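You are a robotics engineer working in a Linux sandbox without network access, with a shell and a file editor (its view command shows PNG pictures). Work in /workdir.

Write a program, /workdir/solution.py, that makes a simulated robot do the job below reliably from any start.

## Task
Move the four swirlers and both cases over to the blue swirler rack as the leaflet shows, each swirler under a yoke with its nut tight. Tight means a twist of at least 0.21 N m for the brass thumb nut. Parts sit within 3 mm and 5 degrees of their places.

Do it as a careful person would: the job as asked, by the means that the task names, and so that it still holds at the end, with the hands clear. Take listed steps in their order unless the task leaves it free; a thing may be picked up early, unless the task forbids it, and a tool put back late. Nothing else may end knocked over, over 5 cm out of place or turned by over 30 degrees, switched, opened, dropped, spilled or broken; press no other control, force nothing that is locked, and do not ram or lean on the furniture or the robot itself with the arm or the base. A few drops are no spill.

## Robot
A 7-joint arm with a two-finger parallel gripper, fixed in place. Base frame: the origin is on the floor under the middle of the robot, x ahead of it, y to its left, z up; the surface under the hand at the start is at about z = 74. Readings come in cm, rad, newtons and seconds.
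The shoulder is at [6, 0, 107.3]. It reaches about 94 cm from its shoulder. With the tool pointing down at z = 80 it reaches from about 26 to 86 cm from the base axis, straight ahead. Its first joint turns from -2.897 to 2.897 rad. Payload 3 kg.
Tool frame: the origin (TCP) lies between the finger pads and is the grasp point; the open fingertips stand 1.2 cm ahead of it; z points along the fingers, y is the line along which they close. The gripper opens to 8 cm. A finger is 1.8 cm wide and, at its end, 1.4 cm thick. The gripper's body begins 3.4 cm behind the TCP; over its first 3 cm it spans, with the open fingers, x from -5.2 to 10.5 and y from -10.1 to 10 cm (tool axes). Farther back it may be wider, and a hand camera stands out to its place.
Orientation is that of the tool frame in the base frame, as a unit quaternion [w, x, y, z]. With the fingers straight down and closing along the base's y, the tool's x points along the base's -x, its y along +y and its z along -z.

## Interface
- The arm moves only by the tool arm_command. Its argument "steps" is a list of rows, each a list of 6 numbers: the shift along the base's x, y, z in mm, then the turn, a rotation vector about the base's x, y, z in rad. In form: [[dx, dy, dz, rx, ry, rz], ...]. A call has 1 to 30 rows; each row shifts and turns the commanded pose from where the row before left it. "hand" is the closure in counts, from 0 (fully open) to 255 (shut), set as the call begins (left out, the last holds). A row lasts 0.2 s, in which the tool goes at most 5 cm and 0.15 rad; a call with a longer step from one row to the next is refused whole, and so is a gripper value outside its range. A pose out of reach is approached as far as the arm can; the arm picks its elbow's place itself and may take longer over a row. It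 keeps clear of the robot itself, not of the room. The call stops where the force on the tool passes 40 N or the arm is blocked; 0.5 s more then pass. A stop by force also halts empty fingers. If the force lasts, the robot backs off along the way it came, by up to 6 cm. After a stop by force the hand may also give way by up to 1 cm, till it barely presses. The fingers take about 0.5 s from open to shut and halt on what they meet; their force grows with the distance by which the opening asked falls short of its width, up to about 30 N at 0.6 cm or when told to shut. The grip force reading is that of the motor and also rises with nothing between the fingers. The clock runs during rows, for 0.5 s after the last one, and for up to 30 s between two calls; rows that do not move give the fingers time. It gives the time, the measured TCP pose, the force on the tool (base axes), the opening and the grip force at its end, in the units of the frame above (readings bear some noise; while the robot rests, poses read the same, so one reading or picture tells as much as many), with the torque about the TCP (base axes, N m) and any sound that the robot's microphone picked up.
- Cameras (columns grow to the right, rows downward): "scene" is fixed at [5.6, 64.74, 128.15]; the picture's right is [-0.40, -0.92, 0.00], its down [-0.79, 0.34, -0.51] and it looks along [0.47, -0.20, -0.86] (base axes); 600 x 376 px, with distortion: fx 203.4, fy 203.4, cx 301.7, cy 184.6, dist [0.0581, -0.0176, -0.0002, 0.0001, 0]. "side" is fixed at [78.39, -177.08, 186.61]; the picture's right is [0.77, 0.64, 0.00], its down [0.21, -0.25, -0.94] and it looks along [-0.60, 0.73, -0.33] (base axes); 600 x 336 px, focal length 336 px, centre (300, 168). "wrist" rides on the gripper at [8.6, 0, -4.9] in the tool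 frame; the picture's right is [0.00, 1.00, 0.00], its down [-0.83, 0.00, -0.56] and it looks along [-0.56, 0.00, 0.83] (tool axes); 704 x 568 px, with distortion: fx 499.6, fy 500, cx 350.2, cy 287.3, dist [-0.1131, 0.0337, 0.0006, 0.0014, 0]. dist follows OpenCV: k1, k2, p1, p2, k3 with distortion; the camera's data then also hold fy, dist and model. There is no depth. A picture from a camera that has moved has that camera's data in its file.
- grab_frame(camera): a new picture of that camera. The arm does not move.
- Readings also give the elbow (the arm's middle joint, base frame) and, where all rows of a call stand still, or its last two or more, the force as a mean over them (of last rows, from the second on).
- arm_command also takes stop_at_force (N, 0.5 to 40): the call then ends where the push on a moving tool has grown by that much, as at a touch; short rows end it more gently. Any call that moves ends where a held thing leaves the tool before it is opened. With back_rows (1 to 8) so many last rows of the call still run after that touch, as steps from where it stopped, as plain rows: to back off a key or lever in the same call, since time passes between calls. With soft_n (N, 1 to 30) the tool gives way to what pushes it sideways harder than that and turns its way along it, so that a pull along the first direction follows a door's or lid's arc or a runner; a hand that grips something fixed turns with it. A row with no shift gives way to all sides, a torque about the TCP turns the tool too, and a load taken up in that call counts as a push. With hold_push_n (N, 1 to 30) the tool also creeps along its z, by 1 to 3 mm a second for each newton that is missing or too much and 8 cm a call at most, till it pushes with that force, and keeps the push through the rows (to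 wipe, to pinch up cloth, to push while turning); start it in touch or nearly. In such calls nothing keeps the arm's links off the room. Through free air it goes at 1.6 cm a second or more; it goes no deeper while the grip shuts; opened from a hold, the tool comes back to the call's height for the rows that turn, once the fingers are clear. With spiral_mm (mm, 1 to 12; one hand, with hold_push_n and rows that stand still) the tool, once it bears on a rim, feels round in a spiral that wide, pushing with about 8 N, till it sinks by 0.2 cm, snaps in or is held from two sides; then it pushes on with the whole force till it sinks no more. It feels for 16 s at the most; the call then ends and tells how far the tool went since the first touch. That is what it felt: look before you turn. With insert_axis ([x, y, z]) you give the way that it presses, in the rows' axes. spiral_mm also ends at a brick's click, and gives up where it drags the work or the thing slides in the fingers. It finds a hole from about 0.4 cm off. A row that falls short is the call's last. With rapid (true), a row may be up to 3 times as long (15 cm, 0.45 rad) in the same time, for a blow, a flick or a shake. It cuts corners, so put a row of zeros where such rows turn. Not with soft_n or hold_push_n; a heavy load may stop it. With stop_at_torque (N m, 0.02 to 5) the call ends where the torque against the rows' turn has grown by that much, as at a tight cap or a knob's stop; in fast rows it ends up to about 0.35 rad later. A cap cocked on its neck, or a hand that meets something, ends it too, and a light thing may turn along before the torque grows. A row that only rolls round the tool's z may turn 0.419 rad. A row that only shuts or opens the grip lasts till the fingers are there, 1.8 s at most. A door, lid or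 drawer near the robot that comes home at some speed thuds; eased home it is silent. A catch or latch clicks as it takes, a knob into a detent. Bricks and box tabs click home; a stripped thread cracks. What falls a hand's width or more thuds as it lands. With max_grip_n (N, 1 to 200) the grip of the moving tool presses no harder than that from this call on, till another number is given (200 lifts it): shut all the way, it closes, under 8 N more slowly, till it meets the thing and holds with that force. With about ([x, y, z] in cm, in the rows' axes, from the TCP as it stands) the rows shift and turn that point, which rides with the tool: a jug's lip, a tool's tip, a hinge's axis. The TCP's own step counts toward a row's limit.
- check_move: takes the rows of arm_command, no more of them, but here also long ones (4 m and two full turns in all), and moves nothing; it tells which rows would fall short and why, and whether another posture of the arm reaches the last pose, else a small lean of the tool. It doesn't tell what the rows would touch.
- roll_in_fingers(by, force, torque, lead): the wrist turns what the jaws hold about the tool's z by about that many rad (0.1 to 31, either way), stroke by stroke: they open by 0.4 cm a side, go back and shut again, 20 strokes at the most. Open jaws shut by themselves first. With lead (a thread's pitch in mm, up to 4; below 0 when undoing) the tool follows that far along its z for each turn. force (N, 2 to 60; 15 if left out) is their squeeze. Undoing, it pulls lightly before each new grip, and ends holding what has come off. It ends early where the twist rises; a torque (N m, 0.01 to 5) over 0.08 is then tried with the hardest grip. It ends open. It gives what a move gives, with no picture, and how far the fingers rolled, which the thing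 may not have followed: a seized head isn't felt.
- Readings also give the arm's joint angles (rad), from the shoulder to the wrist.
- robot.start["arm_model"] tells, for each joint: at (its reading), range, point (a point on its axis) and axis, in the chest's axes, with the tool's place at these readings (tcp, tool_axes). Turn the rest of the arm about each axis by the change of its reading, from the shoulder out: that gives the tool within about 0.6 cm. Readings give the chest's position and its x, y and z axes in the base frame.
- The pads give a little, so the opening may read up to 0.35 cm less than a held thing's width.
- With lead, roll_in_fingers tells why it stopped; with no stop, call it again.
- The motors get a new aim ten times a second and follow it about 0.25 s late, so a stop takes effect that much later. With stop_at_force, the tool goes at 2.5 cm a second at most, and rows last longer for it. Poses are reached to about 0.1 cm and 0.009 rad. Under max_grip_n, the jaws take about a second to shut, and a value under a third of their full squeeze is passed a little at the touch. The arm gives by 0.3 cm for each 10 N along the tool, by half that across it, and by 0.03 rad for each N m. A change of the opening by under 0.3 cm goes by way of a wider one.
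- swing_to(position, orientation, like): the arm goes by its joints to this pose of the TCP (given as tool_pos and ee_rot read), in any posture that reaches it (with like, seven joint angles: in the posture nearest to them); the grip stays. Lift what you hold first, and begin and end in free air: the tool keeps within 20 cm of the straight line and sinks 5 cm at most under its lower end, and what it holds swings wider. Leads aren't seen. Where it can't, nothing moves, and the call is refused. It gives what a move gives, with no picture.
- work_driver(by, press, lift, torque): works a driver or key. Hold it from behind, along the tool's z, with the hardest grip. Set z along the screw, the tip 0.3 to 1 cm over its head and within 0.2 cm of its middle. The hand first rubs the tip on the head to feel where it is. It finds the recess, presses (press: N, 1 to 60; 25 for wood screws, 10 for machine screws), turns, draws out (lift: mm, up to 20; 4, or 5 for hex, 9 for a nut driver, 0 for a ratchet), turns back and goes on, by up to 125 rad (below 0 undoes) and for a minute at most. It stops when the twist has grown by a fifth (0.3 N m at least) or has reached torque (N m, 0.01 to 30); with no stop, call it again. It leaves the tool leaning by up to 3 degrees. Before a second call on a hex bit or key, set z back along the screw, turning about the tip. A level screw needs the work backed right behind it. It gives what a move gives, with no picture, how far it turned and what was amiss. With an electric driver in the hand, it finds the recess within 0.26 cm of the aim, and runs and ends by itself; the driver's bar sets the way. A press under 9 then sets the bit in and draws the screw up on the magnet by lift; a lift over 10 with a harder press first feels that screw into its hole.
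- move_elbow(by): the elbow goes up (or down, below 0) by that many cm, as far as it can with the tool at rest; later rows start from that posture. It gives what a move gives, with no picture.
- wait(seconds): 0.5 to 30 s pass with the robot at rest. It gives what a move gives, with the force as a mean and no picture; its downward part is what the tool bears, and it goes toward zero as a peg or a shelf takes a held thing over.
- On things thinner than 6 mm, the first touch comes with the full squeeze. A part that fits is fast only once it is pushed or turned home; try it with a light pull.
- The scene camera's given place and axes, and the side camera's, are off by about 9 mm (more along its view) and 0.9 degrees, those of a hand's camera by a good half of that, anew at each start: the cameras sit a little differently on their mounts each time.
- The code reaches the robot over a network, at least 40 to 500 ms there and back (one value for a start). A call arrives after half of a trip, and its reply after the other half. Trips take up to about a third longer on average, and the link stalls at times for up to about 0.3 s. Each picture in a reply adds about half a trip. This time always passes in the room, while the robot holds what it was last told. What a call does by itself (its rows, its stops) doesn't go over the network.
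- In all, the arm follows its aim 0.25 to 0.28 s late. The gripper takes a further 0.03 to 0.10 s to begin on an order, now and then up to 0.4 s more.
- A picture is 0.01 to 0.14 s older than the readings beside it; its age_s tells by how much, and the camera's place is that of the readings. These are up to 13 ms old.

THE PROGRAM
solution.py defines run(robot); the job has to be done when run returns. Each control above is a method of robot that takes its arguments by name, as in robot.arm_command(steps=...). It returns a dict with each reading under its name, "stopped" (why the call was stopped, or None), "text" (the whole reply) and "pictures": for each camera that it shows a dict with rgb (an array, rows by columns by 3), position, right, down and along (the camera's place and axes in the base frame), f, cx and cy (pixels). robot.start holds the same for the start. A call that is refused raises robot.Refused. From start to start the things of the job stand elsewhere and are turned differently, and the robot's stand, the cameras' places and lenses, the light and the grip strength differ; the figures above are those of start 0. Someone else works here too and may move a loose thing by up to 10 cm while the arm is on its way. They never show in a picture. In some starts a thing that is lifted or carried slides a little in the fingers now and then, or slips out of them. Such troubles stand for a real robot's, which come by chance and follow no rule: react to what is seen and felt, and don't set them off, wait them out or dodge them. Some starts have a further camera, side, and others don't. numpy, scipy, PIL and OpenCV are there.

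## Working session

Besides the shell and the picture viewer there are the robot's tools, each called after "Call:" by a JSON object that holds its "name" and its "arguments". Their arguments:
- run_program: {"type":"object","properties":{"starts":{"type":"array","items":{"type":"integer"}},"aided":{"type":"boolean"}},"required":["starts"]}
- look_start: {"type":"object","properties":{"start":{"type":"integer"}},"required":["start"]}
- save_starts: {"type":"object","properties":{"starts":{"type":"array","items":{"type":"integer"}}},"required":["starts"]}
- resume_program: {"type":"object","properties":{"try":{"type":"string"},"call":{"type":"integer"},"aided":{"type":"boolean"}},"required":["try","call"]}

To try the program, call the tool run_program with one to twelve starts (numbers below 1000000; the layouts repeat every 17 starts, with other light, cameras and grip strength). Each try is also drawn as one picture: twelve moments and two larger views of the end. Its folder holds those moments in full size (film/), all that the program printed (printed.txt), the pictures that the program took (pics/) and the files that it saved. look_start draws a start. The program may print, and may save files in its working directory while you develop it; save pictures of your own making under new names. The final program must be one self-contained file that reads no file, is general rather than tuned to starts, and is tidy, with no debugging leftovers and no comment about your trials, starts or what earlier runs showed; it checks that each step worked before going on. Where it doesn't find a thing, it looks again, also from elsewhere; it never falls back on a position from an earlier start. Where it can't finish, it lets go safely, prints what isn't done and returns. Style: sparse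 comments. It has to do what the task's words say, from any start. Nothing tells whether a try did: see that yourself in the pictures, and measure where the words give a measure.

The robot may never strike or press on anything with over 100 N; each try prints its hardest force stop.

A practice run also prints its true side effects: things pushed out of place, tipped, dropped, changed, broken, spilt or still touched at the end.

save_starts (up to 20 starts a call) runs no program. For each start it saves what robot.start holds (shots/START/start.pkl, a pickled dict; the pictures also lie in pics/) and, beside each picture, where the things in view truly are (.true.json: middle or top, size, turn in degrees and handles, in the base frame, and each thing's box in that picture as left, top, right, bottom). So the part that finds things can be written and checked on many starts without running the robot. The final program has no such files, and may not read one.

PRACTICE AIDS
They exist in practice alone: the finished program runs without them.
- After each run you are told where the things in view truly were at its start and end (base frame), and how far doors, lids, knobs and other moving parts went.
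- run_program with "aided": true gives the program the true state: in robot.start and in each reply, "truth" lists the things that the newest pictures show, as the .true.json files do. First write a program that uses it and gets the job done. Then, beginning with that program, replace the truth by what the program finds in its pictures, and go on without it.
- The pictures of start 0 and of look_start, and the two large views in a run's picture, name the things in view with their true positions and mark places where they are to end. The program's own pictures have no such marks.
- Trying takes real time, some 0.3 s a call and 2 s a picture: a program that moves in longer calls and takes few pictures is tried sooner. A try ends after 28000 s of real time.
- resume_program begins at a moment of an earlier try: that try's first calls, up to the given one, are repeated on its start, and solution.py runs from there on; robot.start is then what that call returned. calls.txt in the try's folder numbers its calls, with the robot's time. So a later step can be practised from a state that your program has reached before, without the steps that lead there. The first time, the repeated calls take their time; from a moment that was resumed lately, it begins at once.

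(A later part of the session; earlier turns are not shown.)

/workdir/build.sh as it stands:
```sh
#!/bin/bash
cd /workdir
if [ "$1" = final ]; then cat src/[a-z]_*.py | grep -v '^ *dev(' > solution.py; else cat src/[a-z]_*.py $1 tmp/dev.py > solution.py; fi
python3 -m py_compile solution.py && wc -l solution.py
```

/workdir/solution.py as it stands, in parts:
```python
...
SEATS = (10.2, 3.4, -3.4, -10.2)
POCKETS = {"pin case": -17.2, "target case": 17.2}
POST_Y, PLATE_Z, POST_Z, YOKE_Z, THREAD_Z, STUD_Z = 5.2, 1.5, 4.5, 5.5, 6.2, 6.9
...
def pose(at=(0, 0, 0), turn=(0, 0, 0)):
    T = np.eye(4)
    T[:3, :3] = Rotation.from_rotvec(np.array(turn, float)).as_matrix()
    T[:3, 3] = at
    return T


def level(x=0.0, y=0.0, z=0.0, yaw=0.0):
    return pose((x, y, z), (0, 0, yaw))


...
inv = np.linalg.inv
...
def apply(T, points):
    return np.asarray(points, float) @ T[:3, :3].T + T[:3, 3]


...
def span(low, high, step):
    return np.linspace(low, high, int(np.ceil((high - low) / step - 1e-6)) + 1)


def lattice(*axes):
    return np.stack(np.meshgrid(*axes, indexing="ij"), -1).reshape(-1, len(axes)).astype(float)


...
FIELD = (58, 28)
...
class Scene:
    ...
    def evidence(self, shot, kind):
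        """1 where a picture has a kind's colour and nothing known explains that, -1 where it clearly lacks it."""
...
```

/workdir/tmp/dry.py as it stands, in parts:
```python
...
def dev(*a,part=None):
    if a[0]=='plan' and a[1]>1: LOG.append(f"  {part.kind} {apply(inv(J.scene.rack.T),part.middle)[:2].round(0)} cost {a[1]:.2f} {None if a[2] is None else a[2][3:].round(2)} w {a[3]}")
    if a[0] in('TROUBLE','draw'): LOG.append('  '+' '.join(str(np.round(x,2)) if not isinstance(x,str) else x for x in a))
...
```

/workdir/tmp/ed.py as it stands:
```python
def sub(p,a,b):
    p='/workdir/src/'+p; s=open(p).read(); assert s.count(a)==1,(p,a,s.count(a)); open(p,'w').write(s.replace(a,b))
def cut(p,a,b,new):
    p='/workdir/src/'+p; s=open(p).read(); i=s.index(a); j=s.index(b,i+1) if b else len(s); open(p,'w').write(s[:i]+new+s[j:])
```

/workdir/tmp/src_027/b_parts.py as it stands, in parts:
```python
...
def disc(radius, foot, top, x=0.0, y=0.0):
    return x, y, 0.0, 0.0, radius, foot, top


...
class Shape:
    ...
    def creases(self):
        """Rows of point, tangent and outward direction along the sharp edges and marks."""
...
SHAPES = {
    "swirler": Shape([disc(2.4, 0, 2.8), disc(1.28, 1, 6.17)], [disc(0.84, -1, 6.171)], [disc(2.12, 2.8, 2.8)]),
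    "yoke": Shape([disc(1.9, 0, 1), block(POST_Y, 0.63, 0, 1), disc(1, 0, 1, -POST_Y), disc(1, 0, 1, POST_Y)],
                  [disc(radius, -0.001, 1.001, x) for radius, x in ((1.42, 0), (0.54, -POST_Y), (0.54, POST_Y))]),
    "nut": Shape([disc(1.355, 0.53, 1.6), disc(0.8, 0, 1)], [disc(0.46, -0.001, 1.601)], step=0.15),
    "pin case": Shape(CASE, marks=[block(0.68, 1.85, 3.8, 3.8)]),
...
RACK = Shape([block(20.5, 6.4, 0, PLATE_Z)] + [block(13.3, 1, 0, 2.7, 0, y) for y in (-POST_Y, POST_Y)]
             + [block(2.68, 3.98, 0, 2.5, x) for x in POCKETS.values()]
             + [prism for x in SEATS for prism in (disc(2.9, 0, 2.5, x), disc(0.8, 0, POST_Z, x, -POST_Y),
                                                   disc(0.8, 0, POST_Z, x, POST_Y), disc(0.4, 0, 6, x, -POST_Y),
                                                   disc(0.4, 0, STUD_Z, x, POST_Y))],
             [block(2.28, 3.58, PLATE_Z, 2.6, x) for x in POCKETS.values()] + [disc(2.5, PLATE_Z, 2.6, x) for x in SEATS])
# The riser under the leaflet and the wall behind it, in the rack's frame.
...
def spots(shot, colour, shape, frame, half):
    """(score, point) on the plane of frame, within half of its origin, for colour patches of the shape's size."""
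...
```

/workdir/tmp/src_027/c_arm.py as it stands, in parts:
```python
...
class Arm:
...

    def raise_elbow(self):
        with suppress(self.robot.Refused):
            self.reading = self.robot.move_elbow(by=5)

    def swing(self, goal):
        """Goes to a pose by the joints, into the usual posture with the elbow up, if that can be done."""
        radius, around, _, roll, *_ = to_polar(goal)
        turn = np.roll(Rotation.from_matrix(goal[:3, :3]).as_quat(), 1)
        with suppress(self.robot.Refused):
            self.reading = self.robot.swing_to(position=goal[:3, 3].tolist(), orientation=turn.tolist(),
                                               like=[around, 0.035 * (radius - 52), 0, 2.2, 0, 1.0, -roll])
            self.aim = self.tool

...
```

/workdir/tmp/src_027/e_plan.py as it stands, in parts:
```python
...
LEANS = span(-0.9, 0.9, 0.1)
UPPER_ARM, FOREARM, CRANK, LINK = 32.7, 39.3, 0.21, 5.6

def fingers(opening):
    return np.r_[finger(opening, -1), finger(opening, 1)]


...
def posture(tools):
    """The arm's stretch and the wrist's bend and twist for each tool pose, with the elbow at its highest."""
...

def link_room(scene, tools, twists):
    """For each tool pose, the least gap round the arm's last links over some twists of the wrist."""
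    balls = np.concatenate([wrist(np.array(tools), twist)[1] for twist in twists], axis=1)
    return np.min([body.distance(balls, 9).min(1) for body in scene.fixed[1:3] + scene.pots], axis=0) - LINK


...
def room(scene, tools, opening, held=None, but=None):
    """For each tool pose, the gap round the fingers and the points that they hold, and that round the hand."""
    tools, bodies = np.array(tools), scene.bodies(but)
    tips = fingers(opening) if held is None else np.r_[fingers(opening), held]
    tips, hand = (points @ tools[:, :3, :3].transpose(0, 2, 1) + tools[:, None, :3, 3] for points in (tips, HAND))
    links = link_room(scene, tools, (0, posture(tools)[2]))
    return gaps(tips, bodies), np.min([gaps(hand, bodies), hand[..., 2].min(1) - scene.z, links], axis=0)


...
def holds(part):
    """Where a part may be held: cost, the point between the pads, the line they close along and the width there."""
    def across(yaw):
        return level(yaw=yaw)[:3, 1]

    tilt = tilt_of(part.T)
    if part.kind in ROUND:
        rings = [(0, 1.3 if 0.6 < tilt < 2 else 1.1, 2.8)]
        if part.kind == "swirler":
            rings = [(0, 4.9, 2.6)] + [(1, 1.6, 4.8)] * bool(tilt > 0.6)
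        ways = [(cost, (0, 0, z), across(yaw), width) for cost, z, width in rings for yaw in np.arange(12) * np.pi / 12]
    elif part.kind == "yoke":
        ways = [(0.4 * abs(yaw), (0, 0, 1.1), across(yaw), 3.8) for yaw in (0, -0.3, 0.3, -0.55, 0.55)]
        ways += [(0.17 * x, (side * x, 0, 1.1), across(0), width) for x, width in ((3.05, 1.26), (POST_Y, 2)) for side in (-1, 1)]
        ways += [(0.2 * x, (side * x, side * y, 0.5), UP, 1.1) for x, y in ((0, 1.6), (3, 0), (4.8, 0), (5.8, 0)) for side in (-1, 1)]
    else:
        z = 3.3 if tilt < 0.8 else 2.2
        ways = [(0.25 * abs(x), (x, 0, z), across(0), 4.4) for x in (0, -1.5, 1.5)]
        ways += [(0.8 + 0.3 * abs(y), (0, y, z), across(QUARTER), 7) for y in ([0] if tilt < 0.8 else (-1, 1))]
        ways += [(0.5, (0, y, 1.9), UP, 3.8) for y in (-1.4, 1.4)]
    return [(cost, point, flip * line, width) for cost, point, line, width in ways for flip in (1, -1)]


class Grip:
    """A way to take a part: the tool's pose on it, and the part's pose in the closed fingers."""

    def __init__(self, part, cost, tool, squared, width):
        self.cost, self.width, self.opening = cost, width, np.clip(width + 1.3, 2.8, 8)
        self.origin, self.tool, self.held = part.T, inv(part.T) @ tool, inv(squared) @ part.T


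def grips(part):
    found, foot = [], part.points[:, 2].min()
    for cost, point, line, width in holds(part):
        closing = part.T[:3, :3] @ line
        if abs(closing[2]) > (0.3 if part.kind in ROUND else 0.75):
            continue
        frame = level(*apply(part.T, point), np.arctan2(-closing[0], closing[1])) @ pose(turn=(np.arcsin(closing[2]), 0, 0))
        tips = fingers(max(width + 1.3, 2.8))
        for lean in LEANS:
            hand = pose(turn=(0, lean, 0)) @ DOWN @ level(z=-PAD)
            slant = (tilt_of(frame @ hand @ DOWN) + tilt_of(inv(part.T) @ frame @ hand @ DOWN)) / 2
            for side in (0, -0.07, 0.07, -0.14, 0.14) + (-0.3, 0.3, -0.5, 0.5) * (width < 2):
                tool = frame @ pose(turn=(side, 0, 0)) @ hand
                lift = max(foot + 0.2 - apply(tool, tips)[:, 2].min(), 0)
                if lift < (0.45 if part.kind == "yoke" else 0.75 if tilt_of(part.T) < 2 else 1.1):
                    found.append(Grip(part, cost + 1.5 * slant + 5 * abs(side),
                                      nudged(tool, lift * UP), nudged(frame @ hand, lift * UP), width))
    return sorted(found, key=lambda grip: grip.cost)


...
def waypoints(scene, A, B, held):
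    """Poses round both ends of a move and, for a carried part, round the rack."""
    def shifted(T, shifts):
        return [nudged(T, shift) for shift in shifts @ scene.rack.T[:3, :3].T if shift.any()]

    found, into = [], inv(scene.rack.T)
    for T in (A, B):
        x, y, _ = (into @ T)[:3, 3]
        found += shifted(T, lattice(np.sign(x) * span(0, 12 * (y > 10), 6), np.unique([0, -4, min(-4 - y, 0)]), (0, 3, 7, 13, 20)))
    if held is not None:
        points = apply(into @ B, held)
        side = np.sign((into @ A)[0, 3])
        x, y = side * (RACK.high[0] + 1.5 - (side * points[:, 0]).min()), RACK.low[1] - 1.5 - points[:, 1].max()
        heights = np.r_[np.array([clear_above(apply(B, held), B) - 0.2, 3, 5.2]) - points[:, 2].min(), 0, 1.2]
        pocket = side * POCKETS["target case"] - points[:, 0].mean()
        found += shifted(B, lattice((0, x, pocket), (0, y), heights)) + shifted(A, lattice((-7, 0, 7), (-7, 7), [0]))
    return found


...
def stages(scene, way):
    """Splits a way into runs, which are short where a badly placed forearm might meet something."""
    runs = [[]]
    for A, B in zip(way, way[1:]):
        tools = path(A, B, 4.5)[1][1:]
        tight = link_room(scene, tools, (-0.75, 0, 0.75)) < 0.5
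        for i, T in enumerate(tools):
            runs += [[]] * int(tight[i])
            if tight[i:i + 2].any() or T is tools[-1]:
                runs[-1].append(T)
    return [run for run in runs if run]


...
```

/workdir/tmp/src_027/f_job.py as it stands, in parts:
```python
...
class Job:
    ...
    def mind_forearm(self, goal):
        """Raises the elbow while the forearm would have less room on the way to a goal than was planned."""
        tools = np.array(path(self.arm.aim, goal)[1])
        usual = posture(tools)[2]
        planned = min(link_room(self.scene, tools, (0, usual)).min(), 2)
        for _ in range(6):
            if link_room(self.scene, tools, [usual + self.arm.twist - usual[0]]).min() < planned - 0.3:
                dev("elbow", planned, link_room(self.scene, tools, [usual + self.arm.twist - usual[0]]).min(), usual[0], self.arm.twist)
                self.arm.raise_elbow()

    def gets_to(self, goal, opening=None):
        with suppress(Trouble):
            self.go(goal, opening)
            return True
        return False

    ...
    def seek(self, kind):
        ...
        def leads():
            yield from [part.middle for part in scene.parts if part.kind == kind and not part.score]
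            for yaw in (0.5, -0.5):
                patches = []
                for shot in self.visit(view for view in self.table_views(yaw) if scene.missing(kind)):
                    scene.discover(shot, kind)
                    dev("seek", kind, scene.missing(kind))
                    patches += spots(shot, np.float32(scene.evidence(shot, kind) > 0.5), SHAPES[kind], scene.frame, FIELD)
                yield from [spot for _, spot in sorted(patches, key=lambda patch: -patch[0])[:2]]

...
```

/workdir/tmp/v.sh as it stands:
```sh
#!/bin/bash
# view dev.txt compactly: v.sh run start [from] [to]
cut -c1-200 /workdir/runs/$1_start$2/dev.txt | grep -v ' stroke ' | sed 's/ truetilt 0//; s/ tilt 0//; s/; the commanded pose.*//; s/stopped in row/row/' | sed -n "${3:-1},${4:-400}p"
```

```bash
cd /workdir && cat > tmp/e1.py <<'E'
exec(open('/workdir/tmp/ed.py').read())
sub('e_plan.py','''    links = link_room(scene, tools, (0, posture(tools)[2]))
''','''    links = link_room(scene, tools, likely_twists(tools))
''')
sub('e_plan.py','''def link_room(''','''def likely_twists(tools):
    """The wrist's twists to allow for once the elbow has been raised."""
    usual = posture(tools)[2]
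    return 0, usual - 0.15, usual + 0.15


def link_room(''')
sub('e_plan.py','0.21, 5.6','0.21, 5.3')
cut('f_job.py','''        planned = min(link_room(''','''    def gets_to(''','''        planned = min(link_room(self.scene, tools, likely_twists(tools)).min(), 2)
        for _ in range(8):
            gap = link_room(self.scene, tools, [usual + self.arm.twist - usual[0]]).min()
            if gap > planned - 0.3 or not self.arm.raise_elbow():
                return
            dev("elbow", planned, gap, usual[0], self.arm.twist)

''')
cut('c_arm.py','''    def raise_elbow(''','''    def swing(''','''    def raise_elbow(self):
        """Tells whether the elbow could go any higher."""
        twist = self.twist
        with suppress(self.robot.Refused):
            self.reading = self.robot.move_elbow(by=5)
        return abs(self.twist - twist) > 0.015

''')
E
python3 tmp/e1.py; export OMP_NUM_THREADS=1 OPENBLAS_NUM_THREADS=1;  timeout 570 python3 tmp/dry.py 3 10 11 12 7 0 15 5 14 1 | grep -v '    way'; grep -h '"leaflet"' -A3 shots/{15,32}/pics/*.true.json | tr -d ' \n' | cut -c1-300
```

```text
layout 3 63s rows 2216
  swirler [-30.  14.] cost 1.11 [-1.06  0.   -0.4 ] w 2.6
  yoke [ 24. -13.] cost 2.86 [-1.44  0.   -0.1 ] w 1.26
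  nut [28. 23.] cost 3.45 [-0.11  0.07 -0.3 ] w 2.8
  draw 0.05 [78.75  0.56 76.97 -0.43  0.   -0.2 ] [-0. -4.  0.]
  nut [31. 20.] cost 1.43 [ 0.45  0.14 -0.2 ] w 2.8
layout 10 61s rows 2143
  nut [27. 24.] cost inf None w None
  draw 0.08 [72.81  0.4  77.08 -0.14  0.   -0.4 ] [-0. -4.  0.]
  nut [30. 21.] cost 1.41 [ 1.07  0.14 -0.4 ] w 2.8
layout 11 101s rows 2260
  yoke [  6. -13.] cost 2.81 [ 1.22 -0.07 -0.1 ] w 3.8
  nut [24. 25.] cost inf None w None
  draw 0.94 [75.73  0.66 76.71 -0.15  0.08 -0.4 ] [-0. -2.  0.]
  nut [25. 24.] cost inf None w None
  draw 0.14 [74.78  0.64 77.05 -0.12 -0.   -0.3 ] [-0.77 -1.85  0.  ]
  nut [26. 22.] cost inf None w None
  draw 0.04 [71.82  0.63 76.89 -0.37  0.   -0.1 ] [ 1.53 -3.7   0.  ]
  target case [32. 11.] cost 1.13 [ 1.74 -0.   -0.  ] w 7
layout 12 39s rows 2170
  swirler [-28.  22.] cost 3.56 [1.92 0.   0.9 ] w 2.6
  yoke [ -7. -11.] cost 4.24 [ 1.65 -0.    0.6 ] w 3.8
  draw 0.01 [41.16  1.25 76.22  0.06 -0.   -0.  ] [-2.83 -2.83  0.  ]
  yoke [ -7. -15.] cost 1.00 [ 1.61 -0.    0.4 ] w 3.8
layout 7 42s rows 2156
  nut [28. 18.] cost inf None w None
  draw 1.22 [82.98  0.48 76.65  2.13 -0.08  0.3 ] [ 1.53 -3.7   0.  ]
  nut [32. 16.] cost inf None w None
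  draw 0.28 [83.22  0.42 77.1   2.32  0.    0.5 ] [-0.77 -1.85  0.  ]
  nut [32. 14.] cost 2.21 [ 2.2  -0.14  0.4 ] w 2.8
  pin case [40.  7.] cost 1.20 [ 0.4 -0.  -0.4] w 4.4
layout 0 56s rows 2164
  yoke [ -1. -14.] cost 1.20 [1.85 0.   0.4 ] w 3.8
  nut [29. 26.] cost inf None w None
  draw 1.81 [78.64  0.48 76.75  3.03 -0.09  0.7 ] [-1.53 -3.7   0.  ]
  nut [30. 22.] cost 2.07 [ 2.79 -0.14  0.4 ] w 2.8
  target case [29.  9.] cost 1.12 [ 1.74 -0.   -0.  ] w 7
layout 15 49s rows 2074
  nut [25.  8.] cost 1.13 [-1.4  0.   0.1] w 2.8
  nut [34. 23.] cost 1.66 [ 0.65  0.14 -0.4 ] w 2.8
  target case [32.  7.] cost 1.11 [ 1.68  0.   -0.  ] w 7
layout 5 42s rows 2059
  yoke [ -3. -12.] cost 2.83 [ 1.57 -0.07  0.2 ] w 3.8
  nut [27. 21.] cost 1.84 [ 2.48 -0.14  0.1 ] w 2.8
layout 14 32s rows 2090
  target case [26. 17.] cost 2.10 [ 1.83  0.   -0.6 ] w 7
layout 1 49s rows 2082
  yoke [ -7. -12.] cost 2.17 [-1.29 -0.   -0.4 ] w 3.8
  yoke [  8. -11.] cost 5.73 [-1.6   0.07 -0.3 ] w 2
  draw 0.0 [37.02  0.23 76.27  0.03 -0.   -0.  ] [-4.  0.  0.]
  pin case [28. 15.] cost 1.26 [-0.51  0.    0.1 ] w 4.4
{"time_s":0.0,"things":[{"name":"neckyoke","centre":[34.0,35.0,74.5],"size":[3.8,12.4,1.0],"yaw":14.0,"tilt":0,"foot_top_z":[74.0,75.0],"box":[242,158,261,177]},{"name":"smallswirler","centre":[43.1,39.2,77.1],"size":[4.8,4.8,6.2],"yaw":14.0,"tilt":0,"foot_top_z":[74.0,80.2],"box":[266,142,279,161]}
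```

```bash
cd /workdir && tmp/v.sh 027 71 1 40 | cut -c1-170 | grep -v ' spot '; tmp/v.sh 027 68 1 3000 | grep -A16 'draw ' | cut -c1-150; tmp/v.sh 027 99 1 60 | grep -A22 'c104' | grep -v ' spot ' | cut -c1-150
```

```text
31s c30 p11 plan 0.02 [64.46 1.48 79.20 0.09 -0.00 -0.00] 2.60 | swirler [-27.09 -5.92 3.08]
53s c38 p13 closed 2.55 44.40 [-0.80 1.00 0.30]
53s c39 p14 gauge 0.89 0.07 | swirler [-27.15 -5.90 3.09] tilt 1 err [0.01 0.03 -0.00]
59s c41 p14 NOTE row 22: the held thing left the tool
59s c41 p14 TROUBLE a part slipped out of the fingers
68s c50 p17 locate 3 0.88 | swirler [-1.52 -0.08 5.02] tilt 64 err [0.06 0.04 0.03] truetilt 64
68s c51 p17 plan 1.12 [57.13 1.03 80.11 1.28 0.00 -0.30] 2.60 | swirler [-1.52 -0.08 5.02] tilt 64
81s c59 p19 closed 2.54 44.10 [-0.30 0.30 0.40]
81s c60 p20 gauge 0.92 0.10 | swirler [-1.48 -0.03 5.05] tilt 65 err [-0.03 -0.01 0.05] truetilt 64
86s c63 p21 gauge 1.00 0.09 | swirler [10.21 0.04 6.60] err [-0.00 -0.02 0.10]
91s c65 p21 lowered 0.08 [0.03 0.04] [-0.60 -0.40 -0.10]
99s c71 p22 confirm 0.80 0.07 | swirler [10.16 0.06 4.58] err [0.03 -0.03 -0.01]
99s c72 p22 plan 0.04 [73.80 1.39 79.20 -0.35 0.00 -0.00] 2.60 | swirler [-28.20 4.97 3.08]
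109s c80 p24 closed 2.52 44.10 [0.40 0.00 -0.40]
109s c81 p25 gauge 0.87 0.08 | swirler [-28.25 4.99 3.08] err [0.05 0.00 -0.02]
114s c84 p26 gauge 0.89 0.08 | swirler [3.29 0.04 6.52] tilt 1 err [0.05 -0.00 0.02] truetilt 1
118s c86 p26 lowered 0.90 [-0.02 0.09] [0.30 -0.10 -0.10]
124s c87 p26 NOTE row 6: it sank and bears again, or is held from two sides
124s c87 p26 felt {'spiral_mm': 3} 0.04 [0.10 -0.06] [-0.50 0.10 0.40]
130s c93 p27 confirm 0.75 0.06 | swirler [3.45 0.02 4.58] err [0.05 0.02 -0.01]
130s c94 p27 plan 0.01 [75.00 1.53 79.20 0.04 0.00 -0.00] 2.60 | swirler [-36.71 -0.38 3.08]
140s c102 p29 closed 2.57 44.60 [-0.40 0.20 0.30]
140s c103 p30 gauge 0.89 0.05 | swirler [-36.72 -0.33 3.10] tilt 1 err [0.00 0.07 0.00]
146s c106 p31 gauge 0.93 0.04 | swirler [-3.43 -0.05 6.52] err [0.03 0.03 0.02]
151s c108 p31 lowered 0.04 [-0.03 0.04] [1.20 0.70 1.50]
157s c114 p32 confirm 0.79 0.06 | swirler [-3.46 0.03 4.58] err [0.08 -0.01 -0.01]
157s c115 p32 plan 1.05 [82.57 1.35 79.15 -0.83 -0.00 -0.60] 2.60 | swirler [-30.41 14.14 3.08]
168s c123 p34 closed 2.50 44.30 [0.00 -0.60 -0.20]
168s c124 p35 gauge 0.86 0.06 | swirler [-30.38 14.20 3.11] tilt 1 err [0.16 0.05 0.01]
172s c126 p35 NOTE row 13: the held thing left the tool
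730s c495 p69 draw 1.57 [78.62 0.48 76.74 3.03 -0.09 0.70] [-1.53 -3.70 0.00]
759s c498 p70 spot 0.94 0.08 | nut [28.80 25.90 0.80] err [-0.02 0.11 0.02]
762s c502 p71 spot 0.93 0.02 | nut [28.79 25.91 0.80] err [-0.03 0.12 0.02]
765s c503 p71 pressed [0.06 -0.04 0.04] [0.40 0.20 1.30]
771s c505 p71 drawn [0.50 1.90 3.80] None
772s c507 p72 spot 0.56 0.01 | nut [30.31 22.20 0.80] err [-0.17 -0.38 0.02]
772s c508 p72 plan 1.56 [75.75 0.50 76.14 0.78 0.14 -0.40] 2.80 | nut [30.31 22.20 0.80]
790s c514 p73 spot 0.88 0.61 | nut [29.99 22.73 0.80] err [-0.02 0.21 0.02]
790s c514 p73 TROUBLE the nut is not where it was
790s c515 p73 plan 2.31 [76.13 0.51 75.94 0.78 0.07 -0.50] 2.80 | nut [29.99 22.73 0.80]
796s c518 p74 spot 0.86 0.08 | nut [30.05 22.66 0.80] err [-0.03 0.13 0.02]
797s c521 p75 spot 0.94 0.08 | nut [30.02 22.74 0.80] err [0.01 0.20 0.02]
800s c523 p75 closed 2.71 20.80 [0.70 0.00 0.50]
800s c524 p76 gauge 0.98 0.25 | nut [30.01 22.76 0.85] tilt 1 err [0.01 0.23 0.07] truetilt 1
815s c528 p77 gauge 0.95 0.03 | nut [-10.16 5.11 8.64] tilt 1 err [0.03 0.14 0.05] truetilt 1
819s c530 p77 lowered 0.60 [-0.01 -0.03] [1.00 0.30 2.10]
822s c531 p77 NOTE row 6: it sank and bears again, or is held from two sides
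166s c104 p30 NOTE row 23: the held thing left the tool
166s c104 p30 TROUBLE a part slipped out of the fingers
177s c113 p33 locate 3 0.84 | swirler [-12.75 2.55 5.30] tilt 54 err [-0.00 0.12 -0.00] truetilt 55
177s c114 p33 plan 1.22 [50.82 0.43 80.64 1.34 -0.21 -0.30] 2.60 | swirler [-12.75 2.55 5.30] tilt 54
195s c122 p35 closed 2.53 27.90 [0.20 -0.50 0.60]
195s c123 p36 gauge 0.72 0.09 | swirler [-12.80 2.46 5.32] tilt 55 err [-0.09 0.16 0.03] truetilt 55
201s c126 p37 gauge 0.88 0.09 | swirler [-3.33 -0.02 6.59] err [-0.06 0.08 -0.01]
207s c128 p37 lowered 0.00 [0.03 -0.02] [-0.30 -0.70 1.00]
216s c134 p38 confirm 0.69 0.02 | swirler [-3.38 0.01 4.58] err [-0.03 0.07 -0.01]
216s c135 p38 plan 0.01 [77.90 0.69 79.20 0.09 -0.00 -0.00] 2.60 | swirler [-39.78 16.25 3.08]
229s c143 p40 closed 2.56 27.70 [0.00 0.20 0.20]
229s c144 p41 gauge 0.94 0.09 | swirler [-39.86 16.18 3.10] tilt 1 err [0.03 0.05 0.00]
236s c147 p42 gauge 0.90 0.09 | swirler [-10.26 -0.00 6.51] err [-0.05 0.01 0.01] truetilt 1
240s c149 p42 lowered 0.92 [0.03 0.05] [-0.50 -1.00 -0.10]
243s c150 p42 NOTE row 6: it sank and bears again, or is held from two sides
243s c150 p42 felt {'spiral_mm': 3} 0.01 [0.09 0.01] [-0.30 -0.30 -0.80]
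250s c156 p43 confirm 0.72 0.05 | swirler [-10.22 0.05 4.58] err [0.02 0.09 -0.01]
250s c157 p43 plan 0.82 [29.24 0.10 75.40 -0.93 0.00 -0.00] 3.80 | yoke [6.88 -14.69 0.50]
```

```bash
cd /workdir && ./build.sh final && grep -n 'dev(' solution.py; awk 'length>120{print FILENAME":"FNR": "length}' src/*.py; python3 -m pyflakes solution.py 2>&1 | head; grep -n '#' solution.py | cut -c1-150; python3 - <<'E'
import ast,re,collections
s=open('/workdir/solution.py').read(); t=ast.parse(s)
names=[n.name for n in ast.walk(t) if isinstance(n,(ast.FunctionDef,ast.ClassDef))]+[x.id for n in t.body if isinstance(n,ast.Assign) for x in ast.walk(n.targets[0]) if isinstance(x,ast.Name)]
print([n for n in set(names) if len(re.findall(r'\b'+n+r'\b',s))<2])
for f in ast.walk(t):
    if isinstance(f,ast.FunctionDef):
        st={x.id for x in ast.walk(f) if isinstance(x,ast.Name) and isinstance(x.ctx,ast.Store)}|{a.arg for a in f.args.args}; ld={x.id for x in ast.walk(f) if isinstance(x,ast.Name) and isinstance(x.ctx,ast.Load)}
        if st-ld-{'_','self'}: print(f.name,st-ld)
E
sed -n '128,273p' src/b_parts.py
```

```text
1751 solution.py
src/b_parts.py:115: 122
src/b_parts.py:210: 122
src/b_parts.py:258: 127
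src/b_parts.py:271: 123
src/e_plan.py:106: 130
src/e_plan.py:107: 134
src/e_plan.py:130: 124
src/e_plan.py:178: 131
src/f_job.py:183: 122
src/f_job.py:395: 184
python3.13: No module named pyflakes
17:# The rack's frame lies on the table: x runs from the red pocket to the white one, y to the studs.
29:# ---------------------------------------------------------------- geometry
106:# ---------------------------------------------------------------- pictures
237:# ---------------------------------------------------------------- the rack
332:# ---------------------------------------------------------------- shapes
445:# The riser under the leaflet and the wall behind it, in the rack's frame.
482:# ---------------------------------------------------------------- finding parts
605:# ---------------------------------------------------------------- the arm
752:# ---------------------------------------------------------------- the scene
757:# How freely a held part may have shifted and turned, in the tool's axes.
957:# ---------------------------------------------------------------- planning
1303:# ---------------------------------------------------------------- the job
1305:# How far each part travels from first meeting its seat until it is home.
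1307:# Views of the rack: x of the point looked at, yaw, lean, distance. Views of the table: x, y, lean.
1311:# Views round a spot: yaw, lean.
1313:# The hand's swing to either side on a nut, and the twists to try on it in N m, all over the 0.21 asked for.
1422:    # ------------------------------------------------------------ finding things
1492:    # ------------------------------------------------------------ handling parts
[]
class Body:
    def __init__(self, shape, T, kind=None, score=0.0):
        self.shape, self.T, self.kind, self.score = shape, T, kind, score
        self.place = None

    @property
    def placed(self):
        return self.place is not None

    @property
    def points(self):
        return apply(self.T, self.shape.creases[:, 0])

    @property
    def middle(self):
        return apply(self.T, self.shape.middle)

    def distance(self, points, within=np.inf):
        return self.shape.distance(apply(inv(self.T), points), within)

    def silhouette(self, shot):
        return np.max([shot.outline(apply(self.T, np.r_[rim(*plan, foot, 1)[0], rim(*plan, top, 1)[0]]))
                       for *plan, foot, top in self.shape.prisms[:self.shape.count]], axis=0)


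# ---------------------------------------------------------------- finding parts

ON_TABLE = np.array([1.0, 1.0, 0, 0, 0, 0.2])
ANYHOW = np.array([0.5, 0.5, 0.5, 0.2, 0.2, 0.2])


def in_view(shot, points, others):
    seen = sample(shot.free, shot.project(points)) > 0
    for body in others:
        into = inv(body.T)
        seen[seen] = ~body.shape.hides(apply(into, points[seen]), apply(into, shot.T[:3, 3]), 0.05)
    return seen


def edges_in(shot, shape, T):
    points, tangents = shape.edges(apply(inv(T), shot.T[:3, 3]))
    return apply(T, points), tangents @ T[:3, :3].T


def pixels_per_cm(shot, T):
    return shot.focal[0] / max(apply(inv(shot.T), T[:3, 3])[2], 5)


def search(shot, shape, poses, shifts, slack=0.3):
    """The one of the poses, shifted by one of the shifts, whose edges lie nearest to the picture's."""
    best = (np.inf, poses[0])
    height, width = shot.free.shape
    for T in poses:
        points, tangents = (rows[::2] for rows in edges_in(shot, shape, T))
        if not len(points):
            continue
        nx, ny = shot.across(points, tangents)[1].T
        facing = np.round(np.arctan2(ny, nx) * 8 / np.pi).astype(int) % 8
        u, v = np.clip(shot.project(points + shifts[:, None]).round(), 0, (width - 1, height - 1)).astype(int).T
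        gaps = shot.edge_gaps[facing[:, None], v, u] / (slack * pixels_per_cm(shot, T))
        costs = np.where(shot.free[v, u], np.minimum(gaps, 1), 0.7).mean(0)
        if costs.min() < best[0]:
            best = costs.min(), nudged(T, shifts[costs.argmin()])
    return best


def fit(shots, shape, T, spread, frame=None, others=(), reach=0.3, start=None):
    """T moved onto the pictures' edges; spread tells how freely it may shift and turn in frame."""
    frame = pose(T[:3, 3]) if frame is None else frame
    own, x = inv(frame) @ T, np.zeros(6)
    if start is not None:
        T, change = start, inv(frame) @ start @ inv(own)
        x = np.r_[change[:3, 3], turn_between(np.eye(4), change)] / spread
    for share in (1, 0.7, 0.45, 0.3, 0.2):
        rows = []
        for shot in shots:
            points, tangents = edges_in(shot, shape, T)
            seen = in_view(shot, points, others)
            if seen.sum() < 12:
                continue
            uv, normals = shot.across(points[seen], tangents[seen])
            within = max(share * reach * pixels_per_cm(shot, T), 2)
            moved = [shot.project(apply(frame @ pose(d[:3], d[3:]) @ inv(frame), points[seen])) for d in 1e-4 * np.eye(6)]
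            slopes = ((moved - uv) * normals).sum(2).T * 1e4 * spread
            offsets, sure = shot.find_edges(uv, normals, within)
            rows.append(np.c_[slopes, offsets + slopes @ x, sure, np.full(len(uv), within)])
        if not rows:
            break
        rows = np.concatenate(rows)
        slopes, (offsets, sure, within) = rows[:, :6], rows[:, 6:].T
        for _ in range(4):
            weights = 0.5 * sure / (1 + ((offsets - slopes @ x) / (0.4 * within)) ** 2)
            x = np.linalg.solve(slopes.T * weights @ slopes + np.eye(6), slopes.T * weights @ offsets)
        T = frame @ pose(*(x * spread).reshape(2, 3)) @ own
    return T


def likeness(shot, colour, shape, T, others=()):
    """How well the picture shows the shape at T, and the share of it that is in view, both from 0 to 1."""
    points, tangents = edges_in(shot, shape, T)
    seen, inside = in_view(shot, points, others), apply(T, shape.inside)
    inside = inside[in_view(shot, inside, others)]
    if seen.sum() < 12 or not len(inside):
        return 0.0, 0.0
    within = max(0.06 * pixels_per_cm(shot, T), 1.3)
    offsets, sure = shot.find_edges(*shot.across(points[seen], tangents[seen]), within)
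    coloured = min(sample(colour, shot.project(inside)).mean() / 0.6, 1)
    return np.mean((sure > 0) & (abs(offsets) < within)) * coloured, seen.mean()


def spots(shot, colour, shape, frame, half):
    """(score, point) on the plane of frame, within half of its origin, for colour patches of the shape's size."""
    xs, ys = (np.arange(-h, h + 0.1, 0.5) for h in half)
    cells = apply(frame, lattice(xs, ys, [0]))
    plan = sample(colour, shot.project(cells + shape.middle)).reshape(len(xs), -1)
    score = np.max([cv2.filter2D(plan, -1, stencil) for stencil in shape.stencils], axis=0).ravel()
    found = []
    while score.max() > 0.25 and len(found) < 8:
        found.append((score.max(), cells[score.argmax()]))
        score[norm(cells - found[-1][1], axis=1) < 4] = 0
    return found


def fill(cells, worth, shape):
    """Distinct poses in which the shape takes in the most worth from a grid of cells, the best first."""
    def rated(at, turns):
        index = (points @ turns.as_matrix().transpose(0, 2, 1) + at[:, None] - cells[0]) / step + 0.5
        return worth[tuple(np.clip(index, 0, np.subtract(worth.shape, 1)).astype(int).T)].mean(0)

    random, step = np.random.default_rng(0), norm(cells[1] - cells[0])
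    points = random.permutation(np.r_[shape.inside, shape.creases[::4, 0] - 0.15 * shape.creases[::4, 2]])[:160] - shape.middle
    chances = np.maximum(worth.ravel() - 0.3, 1e-6) ** 2
    turns = Rotation.from_quat(random.normal(size=(20000, 4)))
    at = random.choice(cells, 20000, p=chances / chances.sum()) - turns.apply(random.choice(points, 20000))
    best = np.argsort(-rated(at, turns))[:120]
    for spread in np.geomspace(1, 0.1, 12):
        shifts, twists = spread * random.normal(size=(2, 4800, 3)) * (np.arange(4800)[:, None] % 40 > 0)
        at, turns = at[best.repeat(40)] + 0.6 * shifts, Rotation.from_rotvec(0.35 * twists) * turns[best.repeat(40)]
        scores = rated(at, turns)
        best = scores.reshape(120, 40).argmax(1) + 40 * np.arange(120)
    found = []
    for i in sorted(best[scores[best] > 0.2], key=lambda i: -scores[i]):
        T = pose(at[i], turns[i].as_rotvec()) @ pose(-shape.middle)
        if all(shape.distance(apply(inv(other) @ T, shape.creases[:, 0])).max() > 0.25 * shape.high[1] for other in found):
            found.append(T)
            yield T
```

```bash
cd /workdir && cat > tmp/e1.py <<'E'
exec(open('/workdir/tmp/ed.py').read())
sub('b_parts.py','''for x in POCKETS.values()] + [disc(2.5, PLATE_Z, 2.6, x) for x in SEATS])''','''for x in POCKETS.values()]
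             + [disc(2.5, PLATE_Z, 2.6, x) for x in SEATS])''')
sub('b_parts.py','''@ inv(frame), points[seen])) for d in 1e-4 * np.eye(6)]''','''@ inv(frame), points[seen]))
                     for d in 1e-4 * np.eye(6)]''')
sub('b_parts.py','''    points = random.permutation(np.r_[shape.inside, shape.creases[::4, 0] - 0.15 * shape.creases[::4, 2]])[:160] - shape.middle
''','''    skin = shape.creases[::4, 0] - 0.15 * shape.creases[::4, 2]
    points = random.permutation(np.r_[shape.inside, skin])[:160] - shape.middle
''')
sub('b_parts.py','''> 0.25 * shape.high[1] for other in found):''','''> 0.25 * shape.high[1]
               for other in found):''')
sub('e_plan.py','''across(0), width) for x, width in''','''across(0), width)
                 for x, width in''')
sub('e_plan.py','''UP, 1.1) for x, y in''','''UP, 1.1)
                 for x, y in''')
sub('e_plan.py','''        frame = level(*apply(part.T, point), np.arctan2(-closing[0], closing[1])) @ pose(turn=(np.arcsin(closing[2]), 0, 0))
''','''        yaw, slope = np.arctan2(-closing[0], closing[1]), np.arcsin(closing[2])
        frame = level(*apply(part.T, point), yaw) @ pose(turn=(slope, 0, 0))
''')
sub('e_plan.py','''        found += shifted(T, lattice(np.sign(x) * span(0, 12 * (y > 10), 6), np.unique([0, -4, min(-4 - y, 0)]), (0, 3, 7, 13, 20)))
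''','''        aside, forward = np.sign(x) * span(0, 12 * (y > 10), 6), np.unique([0, -4, min(-4 - y, 0)])
        found += shifted(T, lattice(aside, forward, (0, 3, 7, 13, 20)))
''')
sub('e_plan.py','''"""A way to take a part: the tool's pose on it, and the part's pose in the closed fingers."""''','''"""A way to take a part: where it lay, the tool's pose on it, and its pose in the closed fingers."""''')
sub('e_plan.py','''            runs += [[]] * int(tight[i])
''','''            if tight[i]:
                runs.append([])
''')
sub('f_job.py','''                    patches += spots(shot, np.float32(scene.evidence(shot, kind) > 0.5), SHAPES[kind], scene.frame, FIELD)
''','''                    unexplained = np.float32(scene.evidence(shot, kind) > 0.5)
                    patches += spots(shot, unexplained, SHAPES[kind], scene.frame, FIELD)
''')
E
python3 tmp/e1.py; ./build.sh final; awk 'length>120{print FILENAME":"FNR": "length}' solution.py; python3 -c "
import solution; print('ok')"; grep -n 'dev\b\|open(\|pickle\|truth' solution.py; cp solution.py tmp/final_028.py
```

```text
1761 solution.py
ok
```

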